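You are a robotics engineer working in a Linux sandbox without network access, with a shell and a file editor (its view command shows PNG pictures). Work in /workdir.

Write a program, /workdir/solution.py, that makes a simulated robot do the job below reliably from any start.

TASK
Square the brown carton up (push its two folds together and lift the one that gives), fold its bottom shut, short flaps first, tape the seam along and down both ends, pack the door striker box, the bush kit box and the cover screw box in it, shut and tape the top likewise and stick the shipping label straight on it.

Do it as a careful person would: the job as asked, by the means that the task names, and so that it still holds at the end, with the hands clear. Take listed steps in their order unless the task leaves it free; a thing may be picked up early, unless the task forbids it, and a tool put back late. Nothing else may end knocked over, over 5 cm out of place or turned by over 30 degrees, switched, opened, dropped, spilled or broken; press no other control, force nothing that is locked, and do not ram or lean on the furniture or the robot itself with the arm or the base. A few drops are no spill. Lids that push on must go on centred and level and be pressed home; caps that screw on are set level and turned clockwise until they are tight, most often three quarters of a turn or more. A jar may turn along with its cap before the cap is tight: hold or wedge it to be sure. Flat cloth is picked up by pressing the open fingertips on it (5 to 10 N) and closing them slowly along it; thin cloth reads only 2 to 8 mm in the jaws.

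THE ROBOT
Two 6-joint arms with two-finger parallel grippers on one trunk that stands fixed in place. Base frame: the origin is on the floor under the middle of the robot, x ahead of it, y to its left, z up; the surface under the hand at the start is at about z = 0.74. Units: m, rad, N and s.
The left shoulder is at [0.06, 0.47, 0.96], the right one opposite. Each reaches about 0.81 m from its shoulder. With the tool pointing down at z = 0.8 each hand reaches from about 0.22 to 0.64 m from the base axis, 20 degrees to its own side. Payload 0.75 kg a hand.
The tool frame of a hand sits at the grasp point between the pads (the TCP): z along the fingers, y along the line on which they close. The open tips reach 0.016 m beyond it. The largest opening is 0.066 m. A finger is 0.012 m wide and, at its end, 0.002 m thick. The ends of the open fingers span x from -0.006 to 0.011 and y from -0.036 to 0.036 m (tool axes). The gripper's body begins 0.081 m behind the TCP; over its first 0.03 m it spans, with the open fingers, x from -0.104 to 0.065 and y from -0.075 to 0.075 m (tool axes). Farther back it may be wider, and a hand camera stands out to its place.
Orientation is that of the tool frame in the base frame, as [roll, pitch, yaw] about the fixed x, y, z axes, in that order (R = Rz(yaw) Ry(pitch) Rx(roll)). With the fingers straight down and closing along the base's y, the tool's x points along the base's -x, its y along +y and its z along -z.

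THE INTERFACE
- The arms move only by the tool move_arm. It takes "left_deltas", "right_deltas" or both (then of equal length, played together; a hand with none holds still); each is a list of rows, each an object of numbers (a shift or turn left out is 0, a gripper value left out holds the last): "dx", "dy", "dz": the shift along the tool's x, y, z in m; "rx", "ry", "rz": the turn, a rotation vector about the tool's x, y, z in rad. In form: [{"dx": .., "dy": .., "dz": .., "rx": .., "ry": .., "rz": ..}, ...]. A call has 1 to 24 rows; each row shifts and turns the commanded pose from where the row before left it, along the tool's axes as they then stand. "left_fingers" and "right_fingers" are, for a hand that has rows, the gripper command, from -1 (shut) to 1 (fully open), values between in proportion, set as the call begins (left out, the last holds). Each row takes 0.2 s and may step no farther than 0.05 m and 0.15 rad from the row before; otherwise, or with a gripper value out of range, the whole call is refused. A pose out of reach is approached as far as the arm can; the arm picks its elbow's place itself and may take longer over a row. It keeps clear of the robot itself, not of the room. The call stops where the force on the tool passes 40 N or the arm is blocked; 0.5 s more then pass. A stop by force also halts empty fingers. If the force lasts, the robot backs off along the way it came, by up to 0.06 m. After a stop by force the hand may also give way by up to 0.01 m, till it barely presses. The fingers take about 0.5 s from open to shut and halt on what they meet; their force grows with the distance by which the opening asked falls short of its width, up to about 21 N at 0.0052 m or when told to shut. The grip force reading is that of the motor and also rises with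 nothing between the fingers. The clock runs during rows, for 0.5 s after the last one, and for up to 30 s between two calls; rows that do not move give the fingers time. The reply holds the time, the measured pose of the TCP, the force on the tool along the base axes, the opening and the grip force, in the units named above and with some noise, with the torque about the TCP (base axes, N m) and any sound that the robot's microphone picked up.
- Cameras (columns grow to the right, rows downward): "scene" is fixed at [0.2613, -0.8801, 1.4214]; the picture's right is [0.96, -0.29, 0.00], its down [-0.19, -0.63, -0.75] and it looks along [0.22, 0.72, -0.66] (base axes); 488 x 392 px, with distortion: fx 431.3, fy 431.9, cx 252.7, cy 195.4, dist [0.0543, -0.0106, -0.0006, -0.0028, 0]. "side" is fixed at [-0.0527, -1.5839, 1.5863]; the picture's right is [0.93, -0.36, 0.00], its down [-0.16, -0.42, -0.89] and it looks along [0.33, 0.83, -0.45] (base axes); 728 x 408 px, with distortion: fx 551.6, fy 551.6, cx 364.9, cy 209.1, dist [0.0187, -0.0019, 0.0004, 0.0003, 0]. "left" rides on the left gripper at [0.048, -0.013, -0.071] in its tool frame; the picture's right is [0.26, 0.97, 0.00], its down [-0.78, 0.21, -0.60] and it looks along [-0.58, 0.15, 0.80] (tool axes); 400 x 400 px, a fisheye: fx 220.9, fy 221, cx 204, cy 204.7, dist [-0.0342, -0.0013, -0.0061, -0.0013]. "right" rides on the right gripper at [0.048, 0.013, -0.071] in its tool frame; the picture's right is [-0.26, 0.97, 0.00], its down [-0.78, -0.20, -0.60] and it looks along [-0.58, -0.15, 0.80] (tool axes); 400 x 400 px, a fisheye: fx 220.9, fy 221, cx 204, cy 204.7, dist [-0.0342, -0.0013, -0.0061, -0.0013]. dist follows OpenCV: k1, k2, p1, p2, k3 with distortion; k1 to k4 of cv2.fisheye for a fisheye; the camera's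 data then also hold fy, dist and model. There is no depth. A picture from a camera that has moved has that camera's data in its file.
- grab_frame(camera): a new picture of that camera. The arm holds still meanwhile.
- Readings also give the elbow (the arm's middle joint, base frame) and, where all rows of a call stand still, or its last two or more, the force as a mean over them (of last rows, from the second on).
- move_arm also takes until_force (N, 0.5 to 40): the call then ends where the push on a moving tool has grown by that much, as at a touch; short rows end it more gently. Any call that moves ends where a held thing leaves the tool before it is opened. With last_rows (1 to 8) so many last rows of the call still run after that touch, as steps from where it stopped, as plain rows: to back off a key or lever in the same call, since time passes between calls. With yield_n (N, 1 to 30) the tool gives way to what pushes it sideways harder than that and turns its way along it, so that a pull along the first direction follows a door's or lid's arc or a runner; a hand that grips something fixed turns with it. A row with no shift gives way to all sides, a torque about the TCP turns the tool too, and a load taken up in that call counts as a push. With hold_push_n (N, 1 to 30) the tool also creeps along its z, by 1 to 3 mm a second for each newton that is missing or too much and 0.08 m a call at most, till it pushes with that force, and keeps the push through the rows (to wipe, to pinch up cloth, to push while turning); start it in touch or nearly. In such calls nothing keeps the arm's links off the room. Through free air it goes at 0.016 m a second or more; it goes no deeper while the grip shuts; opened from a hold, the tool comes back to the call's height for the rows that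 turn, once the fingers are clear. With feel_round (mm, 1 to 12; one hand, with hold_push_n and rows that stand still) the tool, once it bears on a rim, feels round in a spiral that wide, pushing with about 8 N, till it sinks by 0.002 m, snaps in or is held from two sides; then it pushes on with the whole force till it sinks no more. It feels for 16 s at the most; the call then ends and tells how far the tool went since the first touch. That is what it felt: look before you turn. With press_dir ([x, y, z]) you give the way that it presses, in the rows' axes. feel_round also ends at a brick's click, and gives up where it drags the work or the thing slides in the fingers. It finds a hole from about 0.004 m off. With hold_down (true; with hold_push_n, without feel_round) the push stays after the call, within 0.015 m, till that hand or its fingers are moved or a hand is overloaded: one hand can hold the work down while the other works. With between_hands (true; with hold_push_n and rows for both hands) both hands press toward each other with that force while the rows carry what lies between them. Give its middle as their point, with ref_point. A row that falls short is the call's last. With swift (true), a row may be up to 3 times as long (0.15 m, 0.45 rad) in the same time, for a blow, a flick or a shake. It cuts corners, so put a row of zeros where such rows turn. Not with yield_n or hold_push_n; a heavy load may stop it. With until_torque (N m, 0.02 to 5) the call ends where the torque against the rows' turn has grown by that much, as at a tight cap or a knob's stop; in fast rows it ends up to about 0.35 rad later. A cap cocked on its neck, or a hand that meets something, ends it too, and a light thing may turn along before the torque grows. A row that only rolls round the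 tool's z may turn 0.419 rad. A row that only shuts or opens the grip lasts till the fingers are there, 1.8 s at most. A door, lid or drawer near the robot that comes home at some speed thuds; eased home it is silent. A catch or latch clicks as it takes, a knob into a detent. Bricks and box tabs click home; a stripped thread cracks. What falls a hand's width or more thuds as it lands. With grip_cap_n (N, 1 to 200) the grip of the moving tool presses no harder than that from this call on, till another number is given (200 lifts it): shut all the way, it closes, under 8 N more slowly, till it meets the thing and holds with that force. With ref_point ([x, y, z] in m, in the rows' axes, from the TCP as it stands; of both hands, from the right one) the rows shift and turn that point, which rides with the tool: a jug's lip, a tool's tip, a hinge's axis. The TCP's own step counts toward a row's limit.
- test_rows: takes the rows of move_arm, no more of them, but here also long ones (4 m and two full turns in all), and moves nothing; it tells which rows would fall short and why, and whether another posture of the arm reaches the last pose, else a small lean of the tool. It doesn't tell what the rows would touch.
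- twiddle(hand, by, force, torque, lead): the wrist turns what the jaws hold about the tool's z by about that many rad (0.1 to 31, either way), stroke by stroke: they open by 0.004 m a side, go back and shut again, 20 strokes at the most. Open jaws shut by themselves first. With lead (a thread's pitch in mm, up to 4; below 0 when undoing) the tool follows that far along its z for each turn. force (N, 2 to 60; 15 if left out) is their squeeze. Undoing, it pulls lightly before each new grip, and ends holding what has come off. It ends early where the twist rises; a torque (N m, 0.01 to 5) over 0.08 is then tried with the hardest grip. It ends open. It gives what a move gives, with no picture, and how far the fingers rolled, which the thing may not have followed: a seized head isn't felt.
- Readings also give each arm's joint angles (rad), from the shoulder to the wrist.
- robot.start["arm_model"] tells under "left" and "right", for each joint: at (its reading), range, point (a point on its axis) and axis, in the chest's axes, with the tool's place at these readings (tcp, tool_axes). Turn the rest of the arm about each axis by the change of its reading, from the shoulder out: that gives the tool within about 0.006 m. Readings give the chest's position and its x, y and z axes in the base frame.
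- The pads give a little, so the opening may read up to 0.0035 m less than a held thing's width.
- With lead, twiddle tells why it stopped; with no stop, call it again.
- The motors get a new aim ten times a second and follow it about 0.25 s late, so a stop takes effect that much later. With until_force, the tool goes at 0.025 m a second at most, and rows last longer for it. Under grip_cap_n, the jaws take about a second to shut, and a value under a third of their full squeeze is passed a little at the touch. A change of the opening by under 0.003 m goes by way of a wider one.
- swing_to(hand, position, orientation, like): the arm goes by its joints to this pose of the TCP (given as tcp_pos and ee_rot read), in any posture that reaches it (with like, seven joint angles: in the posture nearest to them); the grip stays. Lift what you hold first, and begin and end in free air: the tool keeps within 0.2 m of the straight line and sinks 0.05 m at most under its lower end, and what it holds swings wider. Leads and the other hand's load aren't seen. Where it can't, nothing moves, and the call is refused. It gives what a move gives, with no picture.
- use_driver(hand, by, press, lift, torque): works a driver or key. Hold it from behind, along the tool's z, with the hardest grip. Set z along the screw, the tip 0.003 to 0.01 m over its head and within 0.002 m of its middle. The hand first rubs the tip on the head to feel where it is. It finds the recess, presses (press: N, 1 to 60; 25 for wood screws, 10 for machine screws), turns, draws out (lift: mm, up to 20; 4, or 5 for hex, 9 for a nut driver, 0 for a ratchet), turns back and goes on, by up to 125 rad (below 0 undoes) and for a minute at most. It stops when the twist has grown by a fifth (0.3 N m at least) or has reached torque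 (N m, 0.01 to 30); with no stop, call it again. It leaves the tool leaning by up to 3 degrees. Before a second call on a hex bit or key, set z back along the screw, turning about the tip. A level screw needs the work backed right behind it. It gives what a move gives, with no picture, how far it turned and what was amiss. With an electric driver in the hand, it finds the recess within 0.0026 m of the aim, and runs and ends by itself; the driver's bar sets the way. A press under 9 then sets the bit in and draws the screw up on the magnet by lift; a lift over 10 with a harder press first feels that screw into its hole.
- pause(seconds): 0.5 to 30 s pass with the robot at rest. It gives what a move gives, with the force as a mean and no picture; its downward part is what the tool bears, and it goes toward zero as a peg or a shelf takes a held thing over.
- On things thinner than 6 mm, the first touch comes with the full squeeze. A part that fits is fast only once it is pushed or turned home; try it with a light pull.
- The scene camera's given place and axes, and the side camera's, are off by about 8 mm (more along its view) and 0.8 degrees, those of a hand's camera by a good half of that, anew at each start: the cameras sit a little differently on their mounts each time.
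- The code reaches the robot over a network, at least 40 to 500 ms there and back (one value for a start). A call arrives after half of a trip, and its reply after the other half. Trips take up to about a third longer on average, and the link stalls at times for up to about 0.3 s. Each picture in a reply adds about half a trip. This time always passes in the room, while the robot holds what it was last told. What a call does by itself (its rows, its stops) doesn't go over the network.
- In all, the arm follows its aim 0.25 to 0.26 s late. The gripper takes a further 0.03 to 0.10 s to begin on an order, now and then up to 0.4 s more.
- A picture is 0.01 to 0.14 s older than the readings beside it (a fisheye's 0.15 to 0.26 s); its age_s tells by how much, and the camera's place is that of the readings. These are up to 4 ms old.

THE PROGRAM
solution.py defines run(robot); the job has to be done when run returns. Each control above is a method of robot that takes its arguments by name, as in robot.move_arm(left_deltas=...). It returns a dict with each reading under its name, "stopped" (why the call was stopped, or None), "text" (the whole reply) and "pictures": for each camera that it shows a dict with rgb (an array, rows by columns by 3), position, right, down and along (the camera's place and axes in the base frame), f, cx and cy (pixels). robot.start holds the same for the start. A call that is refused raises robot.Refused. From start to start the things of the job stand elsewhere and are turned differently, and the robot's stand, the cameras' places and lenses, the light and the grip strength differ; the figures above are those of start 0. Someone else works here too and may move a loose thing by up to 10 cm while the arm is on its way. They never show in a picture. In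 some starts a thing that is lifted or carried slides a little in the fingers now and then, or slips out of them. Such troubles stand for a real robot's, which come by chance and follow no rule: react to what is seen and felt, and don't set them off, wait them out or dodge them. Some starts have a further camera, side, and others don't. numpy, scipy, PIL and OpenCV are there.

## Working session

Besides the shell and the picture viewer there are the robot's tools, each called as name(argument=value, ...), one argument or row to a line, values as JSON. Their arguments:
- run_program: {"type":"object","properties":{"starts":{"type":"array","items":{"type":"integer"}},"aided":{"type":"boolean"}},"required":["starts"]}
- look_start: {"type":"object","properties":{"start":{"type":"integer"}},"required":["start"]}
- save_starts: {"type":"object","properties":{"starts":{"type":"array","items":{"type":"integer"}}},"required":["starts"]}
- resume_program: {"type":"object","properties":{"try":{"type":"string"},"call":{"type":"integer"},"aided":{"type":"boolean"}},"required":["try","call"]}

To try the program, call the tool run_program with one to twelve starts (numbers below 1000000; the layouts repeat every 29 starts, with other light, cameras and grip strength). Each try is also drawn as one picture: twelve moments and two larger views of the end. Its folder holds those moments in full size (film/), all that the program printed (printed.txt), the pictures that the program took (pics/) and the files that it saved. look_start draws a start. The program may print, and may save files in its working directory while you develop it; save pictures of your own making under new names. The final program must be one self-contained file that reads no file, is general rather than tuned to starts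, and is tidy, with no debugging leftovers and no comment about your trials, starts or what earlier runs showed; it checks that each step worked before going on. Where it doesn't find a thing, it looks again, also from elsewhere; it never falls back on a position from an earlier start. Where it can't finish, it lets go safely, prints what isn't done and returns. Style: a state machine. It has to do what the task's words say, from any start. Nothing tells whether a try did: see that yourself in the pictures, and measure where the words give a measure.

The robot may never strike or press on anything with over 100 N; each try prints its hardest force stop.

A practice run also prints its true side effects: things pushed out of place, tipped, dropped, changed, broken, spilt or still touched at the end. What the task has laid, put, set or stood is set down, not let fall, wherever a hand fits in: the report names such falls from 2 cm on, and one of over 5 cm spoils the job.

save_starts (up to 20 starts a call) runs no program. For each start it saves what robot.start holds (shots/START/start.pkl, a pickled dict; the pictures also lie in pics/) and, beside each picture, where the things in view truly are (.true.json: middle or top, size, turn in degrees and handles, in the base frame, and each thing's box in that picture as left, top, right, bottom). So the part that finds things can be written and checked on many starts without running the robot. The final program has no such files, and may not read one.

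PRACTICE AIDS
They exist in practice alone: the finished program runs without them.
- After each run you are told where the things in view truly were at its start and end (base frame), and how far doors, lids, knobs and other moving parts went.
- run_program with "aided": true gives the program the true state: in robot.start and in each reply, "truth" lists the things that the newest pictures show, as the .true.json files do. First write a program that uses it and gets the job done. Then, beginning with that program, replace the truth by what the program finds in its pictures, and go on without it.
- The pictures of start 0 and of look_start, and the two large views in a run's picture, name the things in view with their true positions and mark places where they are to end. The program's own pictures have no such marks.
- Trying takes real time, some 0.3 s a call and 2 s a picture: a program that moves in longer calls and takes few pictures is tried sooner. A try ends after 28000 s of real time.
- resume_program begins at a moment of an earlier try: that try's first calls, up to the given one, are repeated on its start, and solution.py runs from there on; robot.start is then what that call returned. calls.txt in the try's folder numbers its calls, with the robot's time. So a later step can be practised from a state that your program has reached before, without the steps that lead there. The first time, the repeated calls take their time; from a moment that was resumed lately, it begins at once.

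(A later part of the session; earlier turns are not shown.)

```bash
cd /workdir && cat src/a_kin.py src/b_move.py
```

```text
"""Squares, tapes, packs, shuts and labels a carton with two arms. `Job`, at the end, is the state machine."""
from collections import Counter
from contextlib import contextmanager
from itertools import chain, product

import cv2
import numpy as np
from scipy.optimize import least_squares
from scipy.spatial.transform import Rotation

LEFT, RIGHT = HANDS = ('left', 'right')
X, Y, Z = np.eye(3)
DEG = np.pi / 180
BENCH = 0.74


class Trouble(Exception):
    """A step did not come out as it has to."""


# ---------------------------------------------------------------- geometry

def vec(*v):
    return np.array(v, float)


def first(items):
    return items[0]


def norm(v):
    return float(np.linalg.norm(v))


def unit(v):
    return np.asarray(v, float) / norm(v)


def wrap(a, period=2 * np.pi):
    return (a + period / 2) % period - period / 2


def rot(v):
    return Rotation.from_rotvec(v).as_matrix()


def rotvec(R):
    return Rotation.from_matrix(R).as_rotvec()


def rx(a):
    c, s = np.cos(a), np.sin(a)
    return np.array([[1, 0, 0], [0, c, -s], [0, s, c]])


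def ry(a):
    c, s = np.cos(a), np.sin(a)
    return np.array([[c, 0, s], [0, 1, 0], [-s, 0, c]])


def rz(a):
    c, s = np.cos(a), np.sin(a)
    return np.array([[c, -s, 0], [s, c, 0], [0, 0, 1]])


def axes(z, x=None, y=None):
    """The rotation with this z whose x (or y) is nearest to the one given."""
    z = unit(z)
    y = unit(np.cross(z, x if y is None else np.cross(y, z)))
    return np.stack([np.cross(y, z), y, z], 1)


def aim(heading, dip, roll=0):
    """Tool axes from degrees; at roll 0 the jaws close level and the hand camera is underneath."""
    return rz(heading * DEG) @ ry((90 + dip) * DEG) @ rz(roll * DEG)


class Pose:
    """A frame. `a @ b` chains two of them, `a(points)` maps points out of it."""

    def __init__(self, p=(0, 0, 0), R=None, push=(0, 0, 0)):
        self.p = np.array(p, float)
        self.R = np.eye(3) if R is None else R
        self.push = np.array(push, float)

    def pushing(self, force):
        """The same pose, for a tool that is to bear on something with this force."""
        return Pose(self.p, self.R, force)

    def __matmul__(self, other):
        return Pose(self.p + self.R @ other.p, self.R @ other.R)

    def __call__(self, *points):
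        return np.asarray(points[0] if len(points) == 1 else points, float) @ self.R.T + self.p

    def __add__(self, shift):
        return Pose(self.p + shift, self.R, self.push)

    def __sub__(self, shift):
        return self + -shift

    @property
    def inv(self):
        return Pose(-self.R.T @ self.p, self.R.T)

    @property
    def yaw(self):
        return float(np.arctan2(self.R[1, 0], self.R[0, 0]))

    def toward(self, other, share):
        turn = rotvec(self.R.T @ other.R)
        return Pose(self.p + (other.p - self.p) * share, self.R @ rot(turn * share),
                    self.push + (other.push - self.push) * share)

    def apart(self, other):
        return norm(self.p - other.p), norm(rotvec(self.R.T @ other.R))


def put(point, where, R):
    """The frame with axes R that has its own `point` at `where`."""
    return Pose(np.asarray(where, float) - R @ np.asarray(point, float), R)


def on_bench(x, y, yaw):
    return Pose((x, y, BENCH), rz(yaw))


# ---------------------------------------------------------------- arms

UPPER_ARM, ELBOW_SET, FOREARM, HAND = 0.30585, 0.19596, 0.3, 0.1998
TIP, OPEN = vec(0, 0, 0.016), 0.066
JOINT_MIN = vec(-3.0, -1.77, 0.42, -3.0, -1.78, -3.0)
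JOINT_MAX = vec(3.0, 1.17, 3.05, 3.0, 2.15, 3.0)
GIVE = vec(10, 2.4, 2.4, 9, 8, 9) * 1e-3            # rad that a joint yields per N m
STICTION = vec(3.7, 11, 7.5, 3, 2, 4.5) * 1e-3      # rad that a moving joint trails by
LENS = {LEFT: Pose((0.048, -0.0128, -0.0705), rot([-0.5438, -0.4187, 1.2638])),
        RIGHT: Pose((0.048, 0.0128, -0.0705), rot([-0.4482, -0.5825, 1.7582]))}


class Arm:
    """Kinematics of one arm. `errors` holds 6 joint zeros, the shift (3) and lean (2) of its
    foot and the shift (3) and lean (2) of its camera; with them, poses are true ones."""

    def __init__(self, side):
        self.side = side
        self.sign = 1.0 if side == RIGHT else -1.0
        self.shoulder = vec(0.06, -0.47 * self.sign, 0.96)
        self.stride = np.full(6, 0.3)
        self.set_errors(np.zeros(16))

    def set_errors(self, e):
        self.errors = e.copy()
        self.zeros = e[:6].copy()
        self.foot = put(self.shoulder, self.shoulder + e[6:9], rx(e[9]) @ ry(e[10]))
        self.lens = Pose(LENS[self.side].p + e[11:14], rx(e[14]) @ ry(e[15]) @ LENS[self.side].R)

    def chain(self, q):
        """Elbow, wrist, the six joint axes and the tool, as the motors reckon them."""
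        base = rz(self.sign * q[0])
        elbow = self.shoulder + base @ ry(q[1] + ELBOW_SET)[:, 2] * UPPER_ARM
        fore = base @ ry(q[1] + q[2]) @ rz(self.sign * q[3])
        wrist = elbow + fore[:, 2] * FOREARM
        R = fore @ ry(q[4]) @ rz(self.sign * q[5])
        s = self.sign
        joints = np.array([s * Z, base[:, 1], base[:, 1], s * fore[:, 2], fore[:, 1], s * R[:, 2]])
        return elbow, wrist, joints, Pose(wrist + R[:, 2] * HAND, R)

    def read_pose(self, q):
        return self.chain(q)[3]

    def true_pose(self, q):
        return self.foot @ self.read_pose(q + self.zeros)

    def jacobian(self, q, point=(0, 0, 0)):
        elbow, wrist, joints, tool = self.chain(q)
        pivots = np.array([self.shoulder, self.shoulder, elbow, wrist, wrist, wrist])
        return np.vstack([np.cross(joints, tool(point) - pivots).T, joints.T])

    def postures(self, pose):
        """Both wrist postures for a pose as the motors reckon it."""
        d = pose.p - pose.R[:, 2] * HAND - self.shoulder
        c = (d @ d - UPPER_ARM ** 2 - FOREARM ** 2) / (2 * UPPER_ARM * FOREARM)
        if abs(c) > 1:
            return []
        bend, heading = np.arccos(c), np.arctan2(d[1], d[0])
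        lean = np.arctan2(np.hypot(d[0], d[1]), d[2]) - np.arctan2(FOREARM * np.sin(bend), UPPER_ARM + FOREARM * c)
        M, s = (rz(heading) @ ry(lean + bend)).T @ pose.R, self.sign
        return [vec(s * heading, lean - ELBOW_SET, bend + ELBOW_SET, s * np.arctan2(k * M[1, 2], k * M[0, 2]),
                    k * np.arccos(np.clip(M[2, 2], -1, 1)), s * np.arctan2(k * M[2, 1], -k * M[2, 0]))
                for k in (1, -1)]

    def solutions(self, pose):
        """Joint readings that give a true pose, clear of the joints' ends and of full stretch."""
        found = [q - self.zeros for q in self.postures(self.foot.inv @ pose)]
        return [q for q in found if (q > JOINT_MIN).all() and (q < JOINT_MAX).all()]

    def stretch(self, pose):
        """The share of the arm's length that a pose takes."""
        return norm(pose(-Z * HAND) - self.foot(self.shoulder)) / (UPPER_ARM + FOREARM)

    def heading(self, point):
        """The direction from the shoulder to a point, in degrees."""
        return np.arctan2(*(point - self.shoulder)[1::-1]) / DEG

    def solve(self, pose, near=vec(0, 0, 1.5, 0, 1.5, 0)):
        return min(self.solutions(pose), key=lambda q: np.abs(q - near).sum(), default=None)

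    def follow(self, pose, last, point):
        """The joints one step on from `last`. Where they cannot give the whole pose, the tool's `point`
        keeps its place and the tool leans."""
        q = self.solve(pose, last)
        if q is not None and (np.abs(q - last) < self.stride).all():
            return q
        if self.stretch(pose) > 1.06:
            return None

        def miss(q):
            at = self.true_pose(q)
            return np.r_[(at(point) - pose(point)) * 100, rotvec(at.R.T @ pose.R), (q - last) * 0.1]

        last = np.clip(last, JOINT_MIN + 1e-6, JOINT_MAX - 1e-6)
        bounds = np.maximum(JOINT_MIN, last - self.stride), np.minimum(JOINT_MAX, last + self.stride)
        fit = least_squares(miss, last, bounds=bounds, max_nfev=30)
        return fit.x if norm(fit.fun[:3]) < 0.2 and norm(fit.fun[3:6]) < 0.3 else None

    def rehearse(self, start, poses, point=TIP):
        """The joints along a path that is begun in the posture `start` and how far the tool leans, or None."""
        track, lean = [start], 0.0
        for a, b in zip(poses, poses[1:]):
            far, turn = a.apart(b)
            count = int(max(far / 0.025, turn / 0.12)) + 1
            for k in range(count):
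                pose = a.toward(b, (k + 1) / count)
                track.append(self.follow(pose, track[-1], point))
                if track[-1] is None:
                    return None
                lean = max(lean, self.true_pose(track[-1]).apart(pose)[1])
        return np.array(track), lean

    def sag(self, q, load):
        """How far the joints yield to the arm's weight and to a load (kg, its middle in tool axes)."""
        torque = -9.8 * (0.9 * self.jacobian(q, (0, 0, -0.11))[2] + load[0] * self.jacobian(q, load[1])[2])
        forearm = 1.33 * np.sin(q[1] + q[2])
        return GIVE * (torque + vec(0, forearm + 3.97 * np.sin(q[1] + ELBOW_SET), forearm, 0, 0, 0))


class Hand(Arm):
    """An arm in use: what it reads, where it is meant to be and what it was last told."""

    def __init__(self, side, reply):
        super().__init__(side)
        self.carry()
        self.trim = np.zeros(6)
        self.trail = np.zeros(6)
        self.push = np.zeros(3)
        self.read(reply)
        self.goal, self.told = self.q.copy(), self.reading

    def carry(self, held=np.zeros((0, 4)), load=(0.0, (0, 0, 0)), bears_at=TIP):
        """Sets what the hand holds: its shape, its load and the point with which it touches the work."""
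        self.held, self.load, self.bears_at = held, load, bears_at

    def read(self, reply):
        s = self.side
        self.reading = Pose(reply[s + '_tcp_pos'], Rotation.from_euler('xyz', reply[s + '_ee_rot']).as_matrix())
        q = np.delete(np.array(reply[s + '_joint angles'], float), 2)
        J = self.jacobian(q)[:3]
        self.q = q + J.T @ np.linalg.solve(J @ J.T + 0.01 * np.eye(3), self.reading.p - self.read_pose(q).p)
        self.gap = reply[s + '_finger_gap']
        self.force = np.array(reply[s + '_contact_force'], float)

    @property
    def at(self):
        return self.true_pose(self.q)

    @property
    def aim(self):
        return self.true_pose(self.goal).pushing(self.push)

    @property
    def busy(self):
        return len(self.held) > 0 or self.push.any()

    def command(self, q, push=np.zeros(3)):
        """The pose to ask for so that the joints, moving on from their last goal, come to rest at q."""
        self.trail = np.clip(self.trail + (q - self.goal) / 0.002, -1, 1)
        self.goal, self.push = q, push
        bearing = GIVE * (push @ self.jacobian(q, self.bears_at)[:3])
        return self.read_pose(q - self.sag(q, self.load) + bearing + STICTION * self.trail + self.trim)


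class Body:
    """Moves the two hands along paths of true poses."""

    def __init__(self, robot):
        self.robot = robot
        self.reply, self.heard = robot.start, ''
        self.hands = {side: Hand(side, robot.start) for side in HANDS}
        self.left, self.right = self.hands[LEFT], self.hands[RIGHT]

    def take(self, reply, moved):
        self.reply = reply
        self.heard += reply['text'].partition('heard:')[2].partition('\n')[0]
        for hand in self.hands.values():
            hand.read(reply)
        if reply['stopped']:
            for hand in moved:
                hand.goal, hand.trim, hand.trail = hand.q.copy(), np.zeros(6), np.zeros(6)
                hand.told = hand.command(hand.goal)

    def play(self, tracks, grips=None, **options):
        """Runs joint tracks ({hand: [(q, push), ...]}, of one length); False if the robot stopped on the way."""
        poses = {hand: [hand.told] + [hand.command(*step) for step in track] for hand, track in tracks.items()}
        rows = {hand: [] for hand in tracks}
        for i in range(1, len(next(iter(poses.values())))):
            parts = max(int(max(d / 0.049, a / 0.148)) + 1 for d, a in (p[i - 1].apart(p[i]) for p in poses.values()))
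            for hand, p in poses.items():
                for k in range(parts):
                    step = p[i - 1].toward(p[i], k / parts).inv @ p[i - 1].toward(p[i], (k + 1) / parts)
                    values = map(float, [*step.p, *rotvec(step.R)])
                    rows[hand].append(dict(zip(('dx', 'dy', 'dz', 'rx', 'ry', 'rz'), values)))
        for hand, gap in (grips or {}).items():
            options[hand.side + '_fingers'] = float(np.clip(gap / 0.033 - 1, -1, 1))
        for hand, p in poses.items():
            hand.told = p[-1]
        for i in range(0, len(next(iter(rows.values()))), 24):
            deltas = {hand.side + '_deltas': r[i:i + 24] for hand, r in rows.items()}
            self.take(self.robot.move_arm(**deltas, **options), tracks)
            if self.reply['stopped']:
                return False
        return True

    def tracks(self, paths, speed):
        """Joint tracks that follow straight lines through the given poses."""
        paths = {hand: [hand.aim] + (p if isinstance(p, list) else [p]) for hand, p in paths.items()}
        tracks = {hand: [(hand.goal, hand.push)] for hand in paths}
        for i in range(1, len(next(iter(paths.values())))):
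            spans = [p[i - 1].apart(p[i]) for p in paths.values()]
            count = max(int(max(d / (0.2 * speed), a / min(0.14, 1.6 * speed)) - 1e-6) + 1 for d, a in spans)
            for hand, p in paths.items():
                for k in range(count):
                    pose = p[i - 1].toward(p[i], (k + 1) / count)
                    q = hand.follow(pose, tracks[hand][-1][0], hand.bears_at)
                    if q is None:
                        raise Trouble(f'the {hand.side} hand cannot follow its path at {pose.p.round(3)}')
                    tracks[hand].append((q, pose.push))
        return {hand: track[1:] for hand, track in tracks.items()}

    def move(self, paths, speed=0.12, grips=None, **options):
        return self.play(self.tracks(paths, speed), grips, **options)

    def go(self, paths, speed=0.12, grips=None):
        """A move that must not be stopped."""
        if not self.move(paths, speed, grips):
            raise Trouble(f"a move was stopped: {self.reply['stopped']}")

    def grip(self, grips, rows=1, **options):
        return self.play({hand: [(hand.goal, hand.push)] * rows for hand in grips}, grips, **options)

    def wait(self, seconds):
        self.take(self.robot.pause(seconds=seconds), [])

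    def settle(self, *hands):
        """Takes out what is left of the servo error of hands that touch nothing."""
        for _ in range(2):
            off = [hand for hand in hands if hand.at.apart(hand.aim)[0] > 0.0015]
            if not off:
                break
            for hand in off:
                hand.trim += np.clip(hand.goal - hand.q, -0.02, 0.02)
            self.play({hand: [(hand.goal, hand.push)] for hand in off})
```

```bash
cd /workdir && cat src/d_room.py src/e_shapes.py src/c_cam.py
```

```text
# ---------------------------------------------------------------- keeping clear

PALM = np.array([(-0.002, y, -0.084, 0.022) for y in (-0.056, -0.028, 0, 0.028, 0.056)] + [
    (-0.013, 0, -0.113, 0.03), (-0.095, 0, -0.114, 0.032), (0.05, 0, -0.079, 0.024), (0, 0, -0.15, 0.036)])
FINGER = np.array([(0.0025, 0.002, 0.008, 0.008), (0.003, 0.008, -0.015, 0.014), (0.003, 0.016, -0.045, 0.024)])


def balls(frame, shape):
    """A shape, given as rows of (x, y, z, radius), moved into a frame."""
    return np.c_[frame(shape[:, :3]), shape[:, 3]]


def rod(a, b, radius, count):
    return np.c_[np.linspace(a, b, count), np.full(count, radius)]


def arm_shape(arm, q, gap=OPEN, held=np.zeros((0, 4))):
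    elbow, wrist, _, tool = arm.chain(q + arm.zeros)
    finger = FINGER + (0, gap / 2, 0, 0)
    hand = balls(tool, np.vstack([PALM, finger, finger * (1, -1, 1, 1), held]))
    return balls(arm.foot, np.vstack([rod(arm.shoulder, elbow, 0.05, 7), rod(elbow, wrist, 0.042, 8), hand]))


def between(a, b):
    """The clear distance between two shapes."""
    return float((np.linalg.norm(a[:, None, :3] - b[:, :3], axis=2) - a[:, None, 3] - b[:, 3]).min())


class Block:
    """An upright box: its frame lies in the middle of its underside."""

    def __init__(self, frame, size):
        self.frame, self.half = frame, np.array(size) / 2
        self.inward = (frame + Z * self.half[2]).inv

    def distance(self, shape):
        out = np.abs(self.inward(shape[:, :3])) - self.half
        return float((np.linalg.norm(np.maximum(out, 0), axis=1) + np.minimum(out.max(1), 0) - shape[:, 3]).min())

    def footprint(self):
        xs, ys = np.meshgrid(*(np.linspace(-h, h, int(h / 0.01) + 2) for h in self.half[:2]))
        return balls(self.frame, np.c_[xs.ravel(), ys.ravel(), np.tile((0.015, 0), (xs.size, 1))])


class Room(dict):
    """What is in the way: lists of blocks, by name."""

    def distance(self, shape, but=()):
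        return min((b.distance(shape) for name, blocks in self.items() if name not in but for b in blocks), default=1.0)

    def space(self, block, but=()):
        """How far a block that stands on the bench is from the things round it."""
        return self.distance(block.footprint(), ('bench', *but))


FURNITURE = {'bench': [Block(Pose((0.62, 0, 0)), (0.8, 3, BENCH))],
             'walls': [Block(Pose((-0.3, 0, 0)), (0.24, 3, 2)), Block(Pose((1.1, 0, 0)), (0.24, 3, 2))],
             'stand': [Block(Pose((-0.02, 0, 0.76)), (0.43, 1.24, 0.072))]
             + [Block(Pose((0.04, y, 0.83)), (0.2, 0.16, 0.15)) for y in (-0.47, 0.47)]}
UPPER, FORE, PAST_ELBOW, PAST_WRIST, TO_PALM = slice(0, 7), slice(7, 13), slice(7, None), slice(15, None), slice(7, 24)


class Mover(Body):
    """A body that finds its way past the things in the room and past itself."""

    def __init__(self, robot):
        super().__init__(robot)
        self.room, self.margin = Room(FURNITURE), 0.04
        self.dice = np.random.default_rng(0)
        self.rest = {hand: vec(-0.5, -0.65, 2.0, 0, 1.5, 0) for hand in self.hands.values()}

    def other(self, hand):
        return self.left if hand is self.right else self.right

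    def shape(self, hand, q=None, gap=None):
        return arm_shape(hand, hand.goal if q is None else q, hand.gap if gap is None else gap, hand.held)

    def clearance(self, hand, q, others=None, touching=(), gap=None):
        """How far an arm is from the room, itself and the shape `others`; its fingers may touch some things."""
        shape = self.shape(hand, q, gap)
        gaps = [self.room.distance(shape[PAST_ELBOW], touching), between(shape[PAST_WRIST], shape[UPPER]) + 0.02,
                between(shape[PAST_WRIST], shape[FORE]) + 0.045]
        gaps += [block.distance(shape[TO_PALM]) + 0.015 for name in touching for block in self.room.get(name, [])]
        return min(gaps + ([] if others is None else [between(shape, others)]))

    def entry(self, hand, poses, touching=(), gap=None, least=0.003):
        """The best posture in which to begin a path, and its cost: infinite if the path cannot be followed."""
        best = None, np.inf
        for start in hand.solutions(poses[0]) if max(map(hand.stretch, poses)) < 1.02 else []:
            track, lean = hand.rehearse(start, poses, hand.bears_at) or (None, 0)
            if track is not None:
                room = min(self.clearance(hand, q, None, touching, gap) for q in [*track[::2], track[-1]])
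                cost = 0.1 * np.abs(start - hand.goal).sum() + 0.2 * np.abs(np.diff(track, axis=0)).sum() + 30 * lean \
                    + 200 * max(0, 0.015 - room) + 3 * max(0, 0.3 - np.abs(track[:, 4]).min())
                if room > least and cost < best[1]:
                    best = start, cost
        return best

    def route(self, hand, goal, others):
        """Postures that lead to the goal through free air, or None."""
        ends = [(q, self.clearance(hand, q, others) - 0.002) for q in (hand.goal, goal)]

        def free(q):
            need = min(self.margin, *(room + 0.02 * np.abs(q - end)[:5].max() for end, room in ends))
            return self.clearance(hand, q, others) > need

        for attempt in range(400 if ends[1][1] > -0.02 and between(self.shape(hand, goal), others) > 0.005 else 0):
            wild = min(attempt / 60, 1)
            shares = np.sort(self.dice.uniform(-0.3, 1.3, min(attempt, 1 + attempt % 2))).clip(0, 1)
            vias = [hand.goal + (goal - hand.goal) * s - np.eye(6)[1] * self.dice.uniform(0.1, 0.3 + wild)
                    + self.dice.normal(size=6) * vec(0.5, 0, 0.4, 0.5, 0.5, 0.5) * wild for s in shares]
            way = [hand.goal, *(np.clip(q, JOINT_MIN + 0.1, JOINT_MAX - 0.1) for q in vias), goal]
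            if all(map(free, way[1:-1])) and all(map(free, self.dice.permutation(self.steps(hand, way, 0.5)))):
                return way
        return None

    def steps(self, hand, way, pace=1.0):
        """A way by the joints, cut into steps of a row each."""
        found = []
        for a, b in zip(way, way[1:]):
            poses = [hand.read_pose(q) for q in np.linspace(a, b, 7)]
            need = max(max(d / 0.045, turn / 0.14) for d, turn in (p.apart(o) for p, o in zip(poses, poses[1:])))
            found += list(np.linspace(a, b, int(max(6 * need, np.abs(b - a).max() / 0.2) / pace) + 2)[1:])
        return found

    def swing(self, hand, q, splits=2):
        hand.trim = np.zeros(6)
        before = hand.goal, hand.trail
        pose = hand.command(q)
        try:
            reply = self.robot.swing_to(hand=hand.side, position=pose.p.tolist(), like=np.insert(q, 2, 0).tolist(),
                                        orientation=Rotation.from_matrix(pose.R).as_euler('xyz').tolist())
        except self.robot.Refused:
            hand.goal, hand.trail = before
            if splits:
                return self.swing(hand, (hand.goal + q) / 2, splits - 1) and self.swing(hand, q, splits - 1)
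            return self.play({hand: [(step,) for step in self.steps(hand, [hand.goal, q], 0.5)]})
        hand.told = pose
        self.take(reply, [hand])
        return not reply['stopped']

    def run_way(self, hand, way):
        bends = np.array(way)[:, 4]
        if (bends > 0.3).all() or (bends < -0.3).all():
            hand.trim = np.zeros(6)
            went = self.play({hand: [(step,) for step in self.steps(hand, way, 0.6 if len(hand.held) else 1)]})
        else:
            went = all(self.swing(hand, q) for q in way[1:])
        if not went or np.abs(hand.q - way[-1]).max() > 0.25:
            hand.goal = hand.q.copy()
            raise Trouble(f'the {hand.side} arm was stopped on its way')

    def travel(self, goals):
        """Brings hands to postures through free air; a hand that is in the way goes to rest."""
        goals, rested = dict(goals), False
        while goals:
            for hand in list(goals):
                way = self.route(hand, goals[hand], self.shape(self.other(hand)))
                if way:
                    if np.abs(goals.pop(hand) - hand.goal).max() > 1e-3:
                        self.run_way(hand, way)
                    break
            else:
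                other = self.other(hand)
                way = None if rested or other.busy else self.route(other, self.rest[other], self.shape(hand))
                if not way:
                    raise Trouble(f'the {hand.side} arm finds no free way')
                self.run_way(other, way)
                rested = True

    def entries(self, paths, touching=()):
        goals = {hand: self.entry(hand, poses, touching, least=-0.02)[0] for hand, poses in paths.items()}
        if any(q is None for q in goals.values()):
            raise Trouble('the work is out of reach')
        return goals

    def enter(self, paths, touching=(), gaps=None):
        """Brings hands to where their paths begin, in postures from which they can follow them."""
        if gaps:
            self.grip(gaps)
        self.travel(self.entries(paths, touching))


# ---------------------------------------------------------------- what the things look like

HALF_LONG, HALF_WIDE, CARD, FLAP = 0.11, 0.075, 0.0034, 0.075
LONG_HINGE, SHORT_HINGE = 0.051, 0.0475
FLAT = 2 * DEG
UPRIGHT, BOTTOM_UP = LONG_HINGE + CARD / 2, LONG_HINGE + FLAP       # how high the carton's middle stands
FLAT_CARTON, CARTON, GUN = 'flat carton', 'carton', 'tape gun'
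BOXES = {'door striker box': ('blue', vec(0.11, 0.052, 0.042)), 'bush kit box': ('red', vec(0.07, 0.048, 0.036)),
         'cover screw box': ('green', vec(0.06, 0.04, 0.03))}
LABEL, LABEL_END, FEEDER, FEEDER_SET = vec(0.1, 0.064, 0), vec(-0.037, 0, 0), vec(0.118, 0.12, 0.075), 0.033
HUB, ROLLER, GUN_HEIGHT = vec(0.036, 0.009, 0), vec(0.141, -0.051, 0.001), 0.029


def sheet(middle, a, b):
    return np.asarray(middle, float) + np.array([a + b, b - a, -a - b, a - b])


def disc(middle, radius):
    return np.array([middle + rz(a) @ X * radius for a in np.arange(24) * 15 * DEG])


def cuboid(frame, size):
    """The faces of a box; its frame lies in the middle of its underside."""
    half = np.diag(size) / 2
    return [frame(sheet(half[2] + s * half[i], half[i - 1], half[i - 2])) for i in range(3) for s in (1, -1)]


def carton_faces(frame, opening, upper=(0, 0, 0, 0), lower=(0, 0, 0, 0)):
    """Both sides of each panel. The frame is in the middle, y along the long walls and z through the flaps;
    these are listed in the order +x, +y, -x, -y."""
    along, across = Y * HALF_LONG, vec(np.sin(opening), np.cos(opening), 0) * HALF_WIDE
    faces = []
    for i, (middle, half) in enumerate([(across, along), (along, -across), (-across, -along), (-along, across)]):
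        run, hinge = unit(half), SHORT_HINGE if i % 2 else LONG_HINGE
        out = vec(run[1], -run[0], 0)
        faces += [sheet(middle + out * t, half, Z * hinge) for t in (0, CARD)]
        for up, a in ((Z, upper[i]), (-Z, lower[i])):
            reach, side = (up * np.cos(a) - out * np.sin(a)) * FLAP / 2, (out * np.cos(a) + up * np.sin(a)) * CARD / 2
            centre = middle + out * CARD / 2 + up * hinge + reach
            faces += [sheet(centre + s * side, half - run * 0.003, reach) for s in (1, -1)]
    return list(frame(np.array(faces)))


def lying_frame(place, opening):
    """The frame of a carton that lies on its front wall, whose middle is at `place`."""
    middle = vec(np.cos(opening), 0, np.sin(opening)) * HALF_WIDE + Z * CARD
    return place @ Pose(middle, axes(Y, x=Z))


def flat_faces(place, opening=FLAT):
    return carton_faces(lying_frame(place, opening), opening)


def label_faces(place):
    return [place(sheet(Z * FEEDER[2], X * LABEL[0] / 2, Y * LABEL[1] / 2))]


def drooping_label_faces(label, droop):
    xs = np.linspace(-0.5, 0.5, 5) * LABEL[0]
    edge = np.c_[xs, np.full(5, LABEL[1] / 2), -droop * (xs / LABEL[0] + 0.5) ** 2]
    return [label(np.array([a, b, b * (1, -1, 1), a * (1, -1, 1)])) for a, b in zip(edge, edge[1:])]


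def leaflet_faces(place):
    return [place(sheet((0.075, 0, 0.132), vec(0.075, 0, 0.132), Y * 0.21))]


def gun_faces(gun):
    """The red parts of the tape gun: its hub and its handle."""
    return [gun(disc(HUB + Z * 0.025, 0.037))] + cuboid(gun @ Pose((-0.0885, -0.018, -0.015)), (0.125, 0.02, 0.03))


def lying_gun_faces(place):
    return gun_faces(place + Z * GUN_HEIGHT)


def bulk(name, place, height=0.18):
    """The room that a thing takes up."""
    parts = {FLAT_CARTON: [(HALF_WIDE, 0, (0.37, 0.252, 0.012))], CARTON: [(0, 0, (0.157, 0.227, height))],
             GUN: [(-0.09, -0.018, (0.125, 0.024, 0.046)), (0.028, 0.009, (0.12, 0.1, 0.058)), (0.11, -0.035, (0.09, 0.06, 0.058))],
             'label': [(FEEDER_SET, 0, FEEDER), (-0.035, 0, (0.03, LABEL[1], FEEDER[2]))],
             'leaflet': [(0.095 + 0.018 * k, 0, (0.19 - 0.036 * k, 0.42, 0.067 * (k + 1))) for k in range(4)]}
    return [Block(place @ Pose((x, y, 0)), size) for x, y, size in parts[name]]


# ---------------------------------------------------------------- cameras

class View:
    """A picture, with its lens and the place it was taken from."""

    def __init__(self, picture, hand=None, robot_shape=np.zeros((0, 4))):
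        self.rgb = np.ascontiguousarray(picture['rgb'])
        self.f = vec(picture['f'], picture.get('fy', picture['f']))
        self.c = vec(picture['cx'], picture['cy'])
        self.k = np.array(picture.get('dist', np.zeros(5)), float)
        self.fisheye = picture.get('model') == 'fisheye'
        self.hand, self.q, self.gap = hand, hand and hand.q.copy(), hand and hand.gap
        self.pose = Pose(picture['position'], axes(picture['along'], x=picture['right']))
        self.place()
        self.cover = balls(self.pose.inv, robot_shape)
        self.cover = self.cover[np.linalg.norm(self.cover[:, :3], axis=1) > self.cover[:, 3] + 0.005]

    def place(self):
        if self.hand:
            self.pose = self.hand.true_pose(self.q) @ self.hand.lens

    def stretch(self, angle):
        t, k = np.minimum(angle, 1.35) ** 2, self.k
        return 1 + t * (k[0] + t * (k[1] + t * (k[2] + t * k[3])))

    def distort(self, xy):
        k, x, y = self.k, xy[..., 0], xy[..., 1]
        r = np.minimum(x * x + y * y, 2)
        g = 1 + r * (k[0] + r * (k[1] + r * k[4]))
        return np.stack([x * g + 2 * k[2] * x * y + k[3] * (r + 2 * x * x),
                         y * g + k[2] * (r + 2 * y * y) + 2 * k[3] * x * y], -1)

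    def project(self, points):
        p = self.pose.inv(points)
        if self.fisheye:
            r = np.hypot(p[..., 0], p[..., 1]) + 1e-12
            angle = np.arctan2(r, p[..., 2])
            return p[..., :2] * (angle * self.stretch(angle) / r)[..., None] * self.f + self.c
        return self.distort(p[..., :2] / np.maximum(p[..., 2:], 1e-3)) * self.f + self.c

    def rays(self, pixels):
        seen = (np.asarray(pixels, float) - self.c) / self.f
        if self.fisheye:
            angle = r = np.linalg.norm(seen, axis=-1, keepdims=True) + 1e-12
            for _ in range(10):
                angle = r / self.stretch(angle)
            d = np.concatenate([seen * np.sin(angle) / r, np.cos(angle)], -1)
        else:
            xy = seen
            for _ in range(6):
                xy = xy + seen - self.distort(xy)
            d = np.concatenate([xy, np.ones_like(xy[..., :1])], -1)
        return d / np.linalg.norm(d, axis=-1, keepdims=True) @ self.pose.R.T

    def on_level(self, pixels, z):
        d = self.rays(pixels)
        return self.pose.p + d * (z - self.pose.p[2]) / d[..., 2:]

    def sample(self, image, points):
        uv = self.project(points).astype(np.float32)
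        return cv2.remap(image, uv[..., 0], uv[..., 1], cv2.INTER_LINEAR)

    def shows(self, points):
        """Which of the points are in the picture, with no part of the robot before them."""
        pixels, p = self.project(points), self.pose.inv(points)
        inside = (pixels > 5).all(1) & (pixels < vec(*self.rgb.shape[1::-1]) - 6).all(1)
        depth = np.linalg.norm(p, axis=1, keepdims=True)
        nearest = np.clip(p / depth @ self.cover[:, :3].T, 0, depth)[..., None] * (p / depth)[:, None]
        free = np.linalg.norm(nearest - self.cover[:, :3], axis=2) > self.cover[:, 3] * 1.1
        return inside & (p[:, 2] > 0.45 * depth[:, 0]) & free.all(1)
```

```bash
cd /workdir && cat src/g_look.py src/h_poses.py
```

```text
LOOKS = {GUN: ('red', lying_gun_faces), 'label': ('white', label_faces)}


class Lookout(Mover):
    """A body that looks for the things of the job and keeps track of where they are."""

    def __init__(self, robot):
        super().__init__(robot)
        self.fixed = [camera for camera in ('scene', 'side') if camera in robot.start['pictures']]
        self.mounts, self.places = {}, {}
        self.sizes = {name: size for name, (_, size) in BOXES.items()}
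        self.middle, self.opening, self.flaps = None, FLAT, np.zeros(4)

    def note(self, name, place):
        """Records where a thing stands; with None, that it is in the hands."""
        self.places[name] = place
        if place is None:
            self.room[name] = []
        else:
            self.room[name] = [Block(place, self.sizes[name])] if name in BOXES else bulk(name, place, self.height)

    @property
    def height(self):
        return 0 if self.middle is None else self.middle + LONG_HINGE + CARD / 2 + FLAP * max(np.cos(self.flaps).max(), 0)

    def picture(self, camera):
        if camera in HANDS:
            self.wait(0.5)
        robot_shape = np.vstack([self.shape(hand, hand.q) for hand in self.hands.values()])
        view = View(self.robot.grab_frame(camera=camera)['pictures'][camera], self.hands.get(camera), robot_shape)
        view.pose = self.mounts.get(camera, view.pose)
        return view

    def viewpoints(self, hand, target, distance, slope, but=()):
        """Postures from which a hand's camera sees a point, the handiest first."""
        home, options = hand.heading(target), []
        free_sight = axes(vec(-0.22, -0.06 * hand.sign, 0.97), x=X).T
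        for side, rise, roll, far in product((0, -30, 30, -60, 60), (0, -15, 15, -30, 30), (0, -45, 45, -100, 100), (1, 1.3)):
            sight = aim(home + side, slope + rise, roll)
            lens = target - sight[:, 2] * distance * far
            for q in hand.solutions(put(hand.lens.p, lens, sight @ free_sight)) if slope + rise >= 25 else []:
                options.append((abs(side) / 50 + abs(rise) / 12 + 3 * far + 0.5 * np.abs(q - hand.goal).sum(), q, lens))
        for _, q, lens in sorted(options, key=first):
            others = self.shape(self.other(hand)) if self.other(hand).busy else None
            if abs(q[4]) > 0.35 and self.clearance(hand, q, others) > self.margin + 0.01 \
                    and self.room.distance(rod(lens, target, 0, 12)[:-2], ('bench', 'unseen', *but)) > 0.005:
                yield q

    def look(self, hand, target, distance, slope, but=()):
        q = next(self.viewpoints(hand, target, distance, slope, but), None)
        if q is not None:
            self.travel({hand: q})
        return self.picture(hand.side)

    def nearest_hand(self, point):
        return min(self.hands.values(), key=lambda hand: norm(point - hand.shoulder) + hand.busy)

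    def stand_back(self):
        self.travel({hand: q for hand, q in self.rest.items() if not hand.busy})

    def sweep(self):
        """Pictures of the bench from one place after the other."""
        self.stand_back()
        yield from map(self.picture, self.fixed)
        for y, x in product((0.0, 0.25, -0.25, -0.55), (0.35, 0.58)):
            target = vec(x, y, BENCH)
            yield self.look(self.nearest_hand(target), target, 0.33, 55, but=self.room)

    def search(self, name, spot, first=()):
        """Finds a thing, looking again and from elsewhere if need be."""
        for view in chain(first, self.sweep()):
            place = spot(view)
            if place is not None:
                self.note(name, place)
                return place
        raise Trouble(f'the {name} is nowhere to be seen')

    def choose_rest(self, view):
        """Rest postures that hide least of the bench from a fixed camera."""
        bench = level_grid((0.27, -0.65), (0.7, 0.4), 0.04, BENCH).reshape(-1, 3)

        def seen(hand, q):
            view.cover = balls(view.pose.inv, self.shape(hand, q))
            return view.shows(bench).mean() + 0.02 * q[0]

        for hand, rest in self.rest.items():
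            self.rest[hand] = max((np.r_[a, rest[1:]] for a in (0.4, 0, -0.4, -0.8, -1.2)), key=lambda q: seen(hand, q))

    def spotter(self, name):
        if name in BOXES:
            return lambda view: spot_box(view, *BOXES[name], self.room.get(GUN, []))
        return {FLAT_CARTON: spot_flat, GUN: spot_gun, 'label': spot_label, 'leaflet': spot_leaflet}[name]

    def measure(self, name, views):
        """Fits a thing in close views, at its known place or else where it is spotted; True if it is there."""
        for guess in chain([self.places[name]], map(self.spotter(name), views)):
            if guess is None:
                continue
            if name in BOXES:
                colour, upright = BOXES[name]
                fits = [(*fit_place(views, colour, lambda p: cuboid(p, size), guess), size) for size in (upright, upright[[0, 2, 1]])]
                fit, place, size = fits[int(fits[1][0].share > fits[0][0].share + 0.15)]
            elif name == FLAT_CARTON:
                fit, place = fit_flat(views, guess)
            else:
                fit, place = fit_place(views, *LOOKS[name], guess)
            if fit.share > 0.6 and fit.doubt[:2].max() < 0.004:
                if name in BOXES:
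                    self.sizes[name] = size
                self.note(name, place)
                return True
        return False

    def sight(self, name):
        """Goes and measures where a thing lies."""
        for _ in range(3):
            if self.places.get(name) is not None:
                flat = name == FLAT_CARTON
                target = self.places[name](HALF_WIDE * flat, 0, FEEDER[2] if name == 'label' else 0.02)
                hands = self.hands.values() if flat else [self.nearest_hand(target)]
                distance = {FLAT_CARTON: 0.33, GUN: 0.27}.get(name, 0.2)
                if self.measure(name, [self.look(hand, target, distance, 60, but=[name]) for hand in hands]):
                    return self.places[name]
            self.search(name, self.spotter(name))
        raise Trouble(f'the {name} cannot be measured')

    def learn_arms(self):
        """Finds the errors of both arms from pictures of the flat carton."""
        place, views = self.places[FLAT_CARTON], []
        for hand in self.hands.values():
            target = place(HALF_WIDE, 0, 0) - Y * hand.sign * 0.04
            postures = most_telling(hand, list(self.viewpoints(hand, target, 0.28, 65, but=[FLAT_CARTON])), 7)
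            while postures:
                postures.sort(key=lambda q: -np.abs(q - hand.goal).sum())
                self.travel({hand: postures.pop()})
                views.append(self.picture(hand.side))
            self.travel({hand: self.rest[hand]})
        fit, place = calibrate(views, place, (45, 25, 12, 6, 3))
        fit, place = calibrate(views, right_way_round(views, place), (45, 25, 12, 6, 3, 3))
        if np.sort(fit.shares)[1] < 0.7:
            for hand in self.hands.values():
                hand.set_errors(np.zeros(16))
            raise Trouble('the pictures of the flat carton do not agree')
        self.note(FLAT_CARTON, place)

    def measure_carton(self, views, loose):
        """Fits the standing carton: its place, how square it is and, within `loose`, its upper flaps."""
        def faces(place, opening=self.opening, flaps=self.flaps):
            lower = np.full(4, 0 if self.middle > UPRIGHT else np.pi / 2)
            return carton_faces(place + Z * self.middle, opening, flaps, lower)

        known = self.places[CARTON]
        spotted = (match(v, colour_mask(v, 'brown'), faces, known.p, 0.16, known.yaw + turns(-60, 61, 6), 0.005, 0.02)[1]
                   for v in views[::-1])
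        for guess in chain([known], spotted):
            fit = Fit(views, 'brown', lambda v: faces(on_bench(*v[:3]), v[3], v[4:]),
                      np.r_[flat_values(guess), self.opening, self.flaps], [0.03, 0.03, 0.2, 0.15] + [loose] * 4,
                      (24, 12, 6, 3, 3))
            if fit.share > 0.6:
                self.opening, self.flaps = fit.values[3], fit.values[4:]
                self.note(CARTON, on_bench(*fit.values[:3]))
                return True
        return False

    def sight_carton(self, flaps, loose=0.05):
        """Goes and measures the standing carton, whose upper flaps should be at about these angles."""
        for _ in range(2):
            self.flaps = np.array(flaps) * DEG
            self.note(CARTON, self.places[CARTON])
            target = self.places[CARTON](0, 0, self.height / 2)
            views = [self.look(hand, target, 0.33, 45, but=[CARTON]) for hand in self.hands.values() if not hand.busy]
            if self.measure_carton(views + [self.picture('scene')], loose):
                return self.places[CARTON]
        raise Trouble('the carton does not stand as it should')


# ---------------------------------------------------------------- where the hands go

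STATION = on_bench(0.375, -0.09, 30 * DEG)      # where both arms reach all of the seam
STANDING = on_bench(0.375, -0.09, 0)            # where the carton is first stood up
OUTER_LONG, MID_WIDE, FLOOR = HALF_LONG + CARD, HALF_WIDE + CARD / 2, 2 * CARD
SQUARING = ((2, 22), (6, 22), (10, 20), (15, 18), (22, 15), (30, 12), (45, 8), (60, 5), (72, 4))    # degrees, N
GUN_GRIP = Pose((-0.054, -0.018, -0.009), aim(180, 90))
GUN_BALLS = np.vstack([rod((-0.14, -0.018, 0), (-0.04, -0.018, 0), 0.018, 5), rod((0.036, 0.03, 0), (0.13, -0.04, 0), 0.029, 5)])
FAR_WALL_TILT = -64
FINGERTIPS = np.array([(0.0025 + x * (0.0085 + 0.29 * h), y * (0.002 + 0.46 * h), TIP[2] - h)
                       for h in np.linspace(0, 0.03, 31) for x in np.linspace(-1, 1, 17) for y in (-1, 1)])
LOW_AIMS = ((85, 0), (85, 90), (85, -90), (65, 90), (65, -90), (60, 0), (50, 90), (50, -90), (40, 0))     # dip, roll
FLAT_HALF = vec(HALF_LONG + HALF_WIDE, LONG_HINGE + FLAP, 0)


def own_end(hand, frame):
    """A carton's frame, turned so that y points to this hand's end."""
    return frame @ Pose(R=rz(0 if hand.side == LEFT else np.pi))


def end_corner(dip):
    """The edge of the fingertips that leads when the hand dips."""
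    return TIP + X * (-0.006 if dip > 0 else 0.011)


def nudging(point, inward, R):
    """Shut fingers, just clear of the bench, against a low edge at `point`; None if they would ride up on it."""
    skin = FINGERTIPS @ R.T
    height, lead = skin[:, 2] - skin[:, 2].min(), skin @ inward
    if lead[height < 0.008].max() - lead[height < 0.001].max() > 0.0065:
        return None
    side = np.cross(Z, inward)
    where = vec(point[0], point[1], BENCH + 0.0015)
    return Pose(where - inward * lead[height < 0.005].max() - side * (side @ R @ TIP) - Z * skin[:, 2].min(), R)


def edge_push(hand, places, spot, inward, dip, roll, force):
    """Fingers that come down beside a spot on the edge of a thing and go along with it through some places."""
    turned = [(place(spot), place.R @ inward) for place in places]
    poses = [nudging(point, way, aim(hand.heading(point), dip, roll)) for point, way in turned]
    if None in poses:
        return None
    before, after = poses[0] - turned[0][1] * 0.008, poses[-1] - turned[-1][1] * 0.006
    return [before + Z * 0.05, before, poses[0], *(pose.pushing(way * force) for pose, (_, way) in zip(poses, turned)),
            poses[-1], after, after + Z * 0.05]


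def fold_hold(hand, frame, opening, slant, force=0.0, out=0.0):
    """Shut fingers in the crease of one fold; `slant` is their angle to the long walls, in degrees."""
    corner = Y * HALF_LONG + vec(np.sin(opening * DEG), np.cos(opening * DEG), 0) * HALF_WIDE
    outward = unit(corner) * hand.sign
    R = axes(vec(-np.sin(slant * DEG), -hand.sign * np.cos(slant * DEG), 0), x=Z)
    pose = frame @ put(TIP + X * 0.0025, corner * hand.sign + outward * (0.002 + out), R)
    return pose.pushing(-force * frame.R @ outward)


def lying_hold(hand, place, opening, force=0.0, out=0.0):
    slant = 54 - 0.1 * opening if hand.side == LEFT else 68 - 0.55 * opening
    return fold_hold(hand, lying_frame(place, opening * DEG), opening, slant, force, out)


def standing_hold(hand, place, opening, force=0.0, out=0.0):
    """The carton stands bottom up; the line between the held folds keeps its direction as it opens."""
    def slope(a):
        return np.arctan2(HALF_WIDE * np.sin(a * DEG), HALF_LONG + HALF_WIDE * np.cos(a * DEG))

    turn = slope(90) - slope(opening)
    frame = place @ Pose(Z * BOTTOM_UP, rz(turn) @ rx(np.pi))
    return fold_hold(hand, frame, opening, (15 if hand.side == LEFT else 0) - hand.sign * turn / DEG, force, out)


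def standing_up(hand, flat, place):
    opening, force = SQUARING[-1]
    first = lying_frame(flat, opening * DEG)
    over, last = Pose(place(0, 0, 0.22), first.R), place @ Pose(Z * 0.2, rx(np.pi))
    lying, slant = lying_hold(hand, flat, opening, force), 20 if hand.side == LEFT else 10
    return [lying + Z * 0.1] + [fold_hold(hand, over.toward(last, s), 85, slant, force) for s in np.linspace(0, 1, 7)] \
        + [standing_hold(hand, place, 90, force)]


def clamp(hand, frame, force=0.0, out=0.0, dip=25):
    """Open fingers against a short wall; the frame is in the carton's middle."""
    s, edge = -hand.sign, end_corner(dip)
    pose = frame @ put(edge, (0, s * (OUTER_LONG + out), -edge[0]), aim(-90 * s, dip))
    return pose.pushing(-s * force * frame.R @ Y)


def clamped_way(hand, frames, force):
    """Comes down, clamps the carton, takes it through (frame, dip) pairs and leaves it."""
    (first, dip), (last, last_dip) = frames[0], frames[-1]
    return [clamp(hand, first, 0, 0.05, dip) + Z * 0.04, clamp(hand, first, 0, 0.02, dip), clamp(hand, first, 0, 0, dip),
            *(clamp(hand, frame, force, 0, d) for frame, d in frames), clamp(hand, last, 0, 0, last_dip),
            clamp(hand, last, 0, 0.025, last_dip), clamp(hand, last, 0, 0.06, last_dip) + Z * 0.05]


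def turning_over(hand, start, end, height):
    low, high = BOTTOM_UP - 0.012, UPRIGHT + 0.012
    turning = [(end @ Pose(Z * height, ry(-a * DEG)), np.interp(a, (0, 150, 180), (25, -25, -45))) for a in range(0, 181, 15)]
    setting = [(end @ Pose(Z * z, ry(np.pi)), -48) for z in (high + 0.01, high)]
    return clamped_way(hand, [(start + Z * low, 25), (start + Z * (low + 0.02), 25), *turning, *setting], 10)


def shifting(hand, start, end, middle, force):
    frames = [start.toward(end, s) + Z * (middle + 0.018) for s in np.linspace(0, 1, 5)]
    return clamped_way(hand, [(frame, 30) for frame in (frames[0] - Z * 0.008, *frames, frames[-1] - Z * 0.008)], force)


def short_flap(hand, top, angle, off=0.0):
    """Shut fingers on the outside of the short flap at this hand's end."""
    hinge = Pose((0, HALF_LONG, -0.005), rx(angle * DEG))
    dip = np.interp(angle, (0, 90, 135), (25, 48, 62))
    return own_end(hand, top) @ put(TIP, hinge(0, 0.007 + off, 0.06), aim(-90, dip, -45 * hand.sign))


def pinch(hand, top, angle, out=0.0):
    """Fingers on the end of a long flap: the far one for the left hand, the near one for the right."""
    hinge = own_end(hand, top) @ Pose((MID_WIDE, 0, -0.002), ry(-angle * DEG))
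    return hinge @ put(TIP, (0, 0.085 + out, 0.058), aim(-90, 1 + 4 * hand.sign))


def pinching(hand, top):
    return [pinch(hand, top, 0, 0.07) + Z * 0.02, pinch(hand, top, 0, 0.045), *(pinch(hand, top, a) for a in (0, 40, 80))]


def wedge(top, z):
    """Open fingers between the edges of the short flaps, to keep them down."""
    return top @ put(TIP, (-0.028, 0, z), aim(180, 96))


def seam_hold(top, angle, off=0.0, force=0.0):
    """One open finger of the left hand on the far flap; when that is shut, the other is on the near flap."""
    hinge = Pose((MID_WIDE, 0.07, -0.002), ry(-angle * DEG))
    pose = top @ put(TIP + Y * 0.034, hinge(0.002 + 0.005 * angle / 90 + off, 0, 0.044), aim(-90, 56))
    return pose.pushing(-force * top.R @ hinge.R @ X)


def side_hold(top):
    return top @ put(TIP, (0.055, 0.03, 0.001), aim(-150, 45))


def gun_on_seam(top, y, z, tilt):
    """The gun with its roller over the seam; `tilt` leans its nose from straight down toward +y."""
    return top @ put(ROLLER, (0, y, z), rx(tilt * DEG) @ axes(-X, x=-Z))


def tipped(lying, angle):
    """The gun on its way from lying on its side to standing on its roll."""
    R = lying.R @ ry(angle * DEG / 4) @ rx(-angle * DEG)
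    rim = HUB - Z * 0.024 + 0.053 * unit(vec(np.sin(angle * DEG / 4), np.sin(angle * DEG) + 1e-6, 0))
    gun = put(rim, lying(rim), R)
    feet = np.array([rim, (-0.04, 0.022, -GUN_HEIGHT), (0.05, 0.04, -GUN_HEIGHT), (0.15, -0.05, -GUN_HEIGHT)])
    return gun + Z * (BENCH - gun(feet)[:, 2].min())


def box_grip(size, way, dip, shift, skew=0):
    return Pose(R=rz(way * DEG)) @ put(TIP, (shift, 0, size[2] - 0.015), aim(skew, dip))


def aligned(grip):
    """A box turns square to the jaws as they shut on it."""
    return put(TIP, grip(TIP), rz(np.arctan(grip.R[0, 1] / grip.R[1, 1])) @ grip.R)


def packing_grips(size):
    """Grips with which the hand and its cameras fit between the upright flaps."""
    return [box_grip(size, way, 65, max(size[0] / 2 - 0.028, 0.005)) for way in (0, 180)]


def fetching_grips(size):
    end = size[0] / 2 - 0.018
    return [box_grip(size, way, dip, shift, skew) for way in (0, 180) for skew in (0, -15, 15)
            for dip, shift in ((80, 0), (80, -0.018), (80, 0.018), (60, 0), (60, -0.018), (45, -end), (30, -end))]


def slot(carton, size, grip, y):
    """Where the hand lets a box go: as low as the flaps' rim lets its housing come. At the ends it leans inward."""
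    tilt, forward = np.sign(y) * 19 * DEG, Pose(R=rz(0 if grip.R[0, 2] > 0 else np.pi)) @ grip
    lift = FLOOR + size[1] / 2 * abs(np.sin(tilt)) + 0.001
    pose = carton @ Pose((0.034 - forward(TIP)[0], y, lift), rx(tilt)) @ forward
    housing = pose([(-0.111, side, -0.093) for side in (-0.021, 0.021)])[:, 2].min()
    return pose + Z * max(0, BENCH + UPRIGHT + BOTTOM_UP - housing)


def label_grip(skew, roll):
    """Fingers on a corner of the label's free end, one above the other."""
    return put(TIP + X * 0.0025, LABEL_END + Y * 0.016, aim(skew, 0, roll))


def raised(label, tilt, lift=0.0, ahead=0.0):
    """The frame of a label whose free end is bent up and lifted."""
    return label @ put(LABEL_END, LABEL_END + (ahead, 0, lift), ry(tilt * DEG))


def peeling(feeder, grip, tilt):
    label = feeder + Z * FEEDER[2]
    pose, back = raised(label, tilt) @ grip, -(label @ grip).R[:, 2]
    return [pose + back * 0.05 + Z * 0.04, pose + back * 0.035, pose,
            *(raised(label, tilt + 5, *lift) @ grip for lift in ((0.03, 0.005), (0.06, 0.02), (0.11, 0.01)))]


def label_seat(top):
    """Where the label belongs: on the middle of the far top flap, along the carton."""
    return top @ Pose(X * 0.038, rz(-np.pi / 2))


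def laying(top, grip):
    low = raised(label_seat(top), 12, 0.016) @ grip
    return [low + Z * 0.06, low + Z * 0.025, low, low @ Pose(-Z * 0.045), low @ Pose(-Z * 0.07) + Z * 0.08]


def pat(top, x, z=0.0, force=0.0):
    return (label_seat(top) @ put(end_corner(60), (x, 0, z), aim(180, 60))).pushing(-force * Z)


def watching(top):
    """The right hand's way from where it sees the label to where it presses it."""
    return [label_seat(top) @ put(LENS[RIGHT].p, (0.125, 0, 0.17), aim(180, 25)), pat(top, 0.04, 0.03), pat(top, -0.045)]
```

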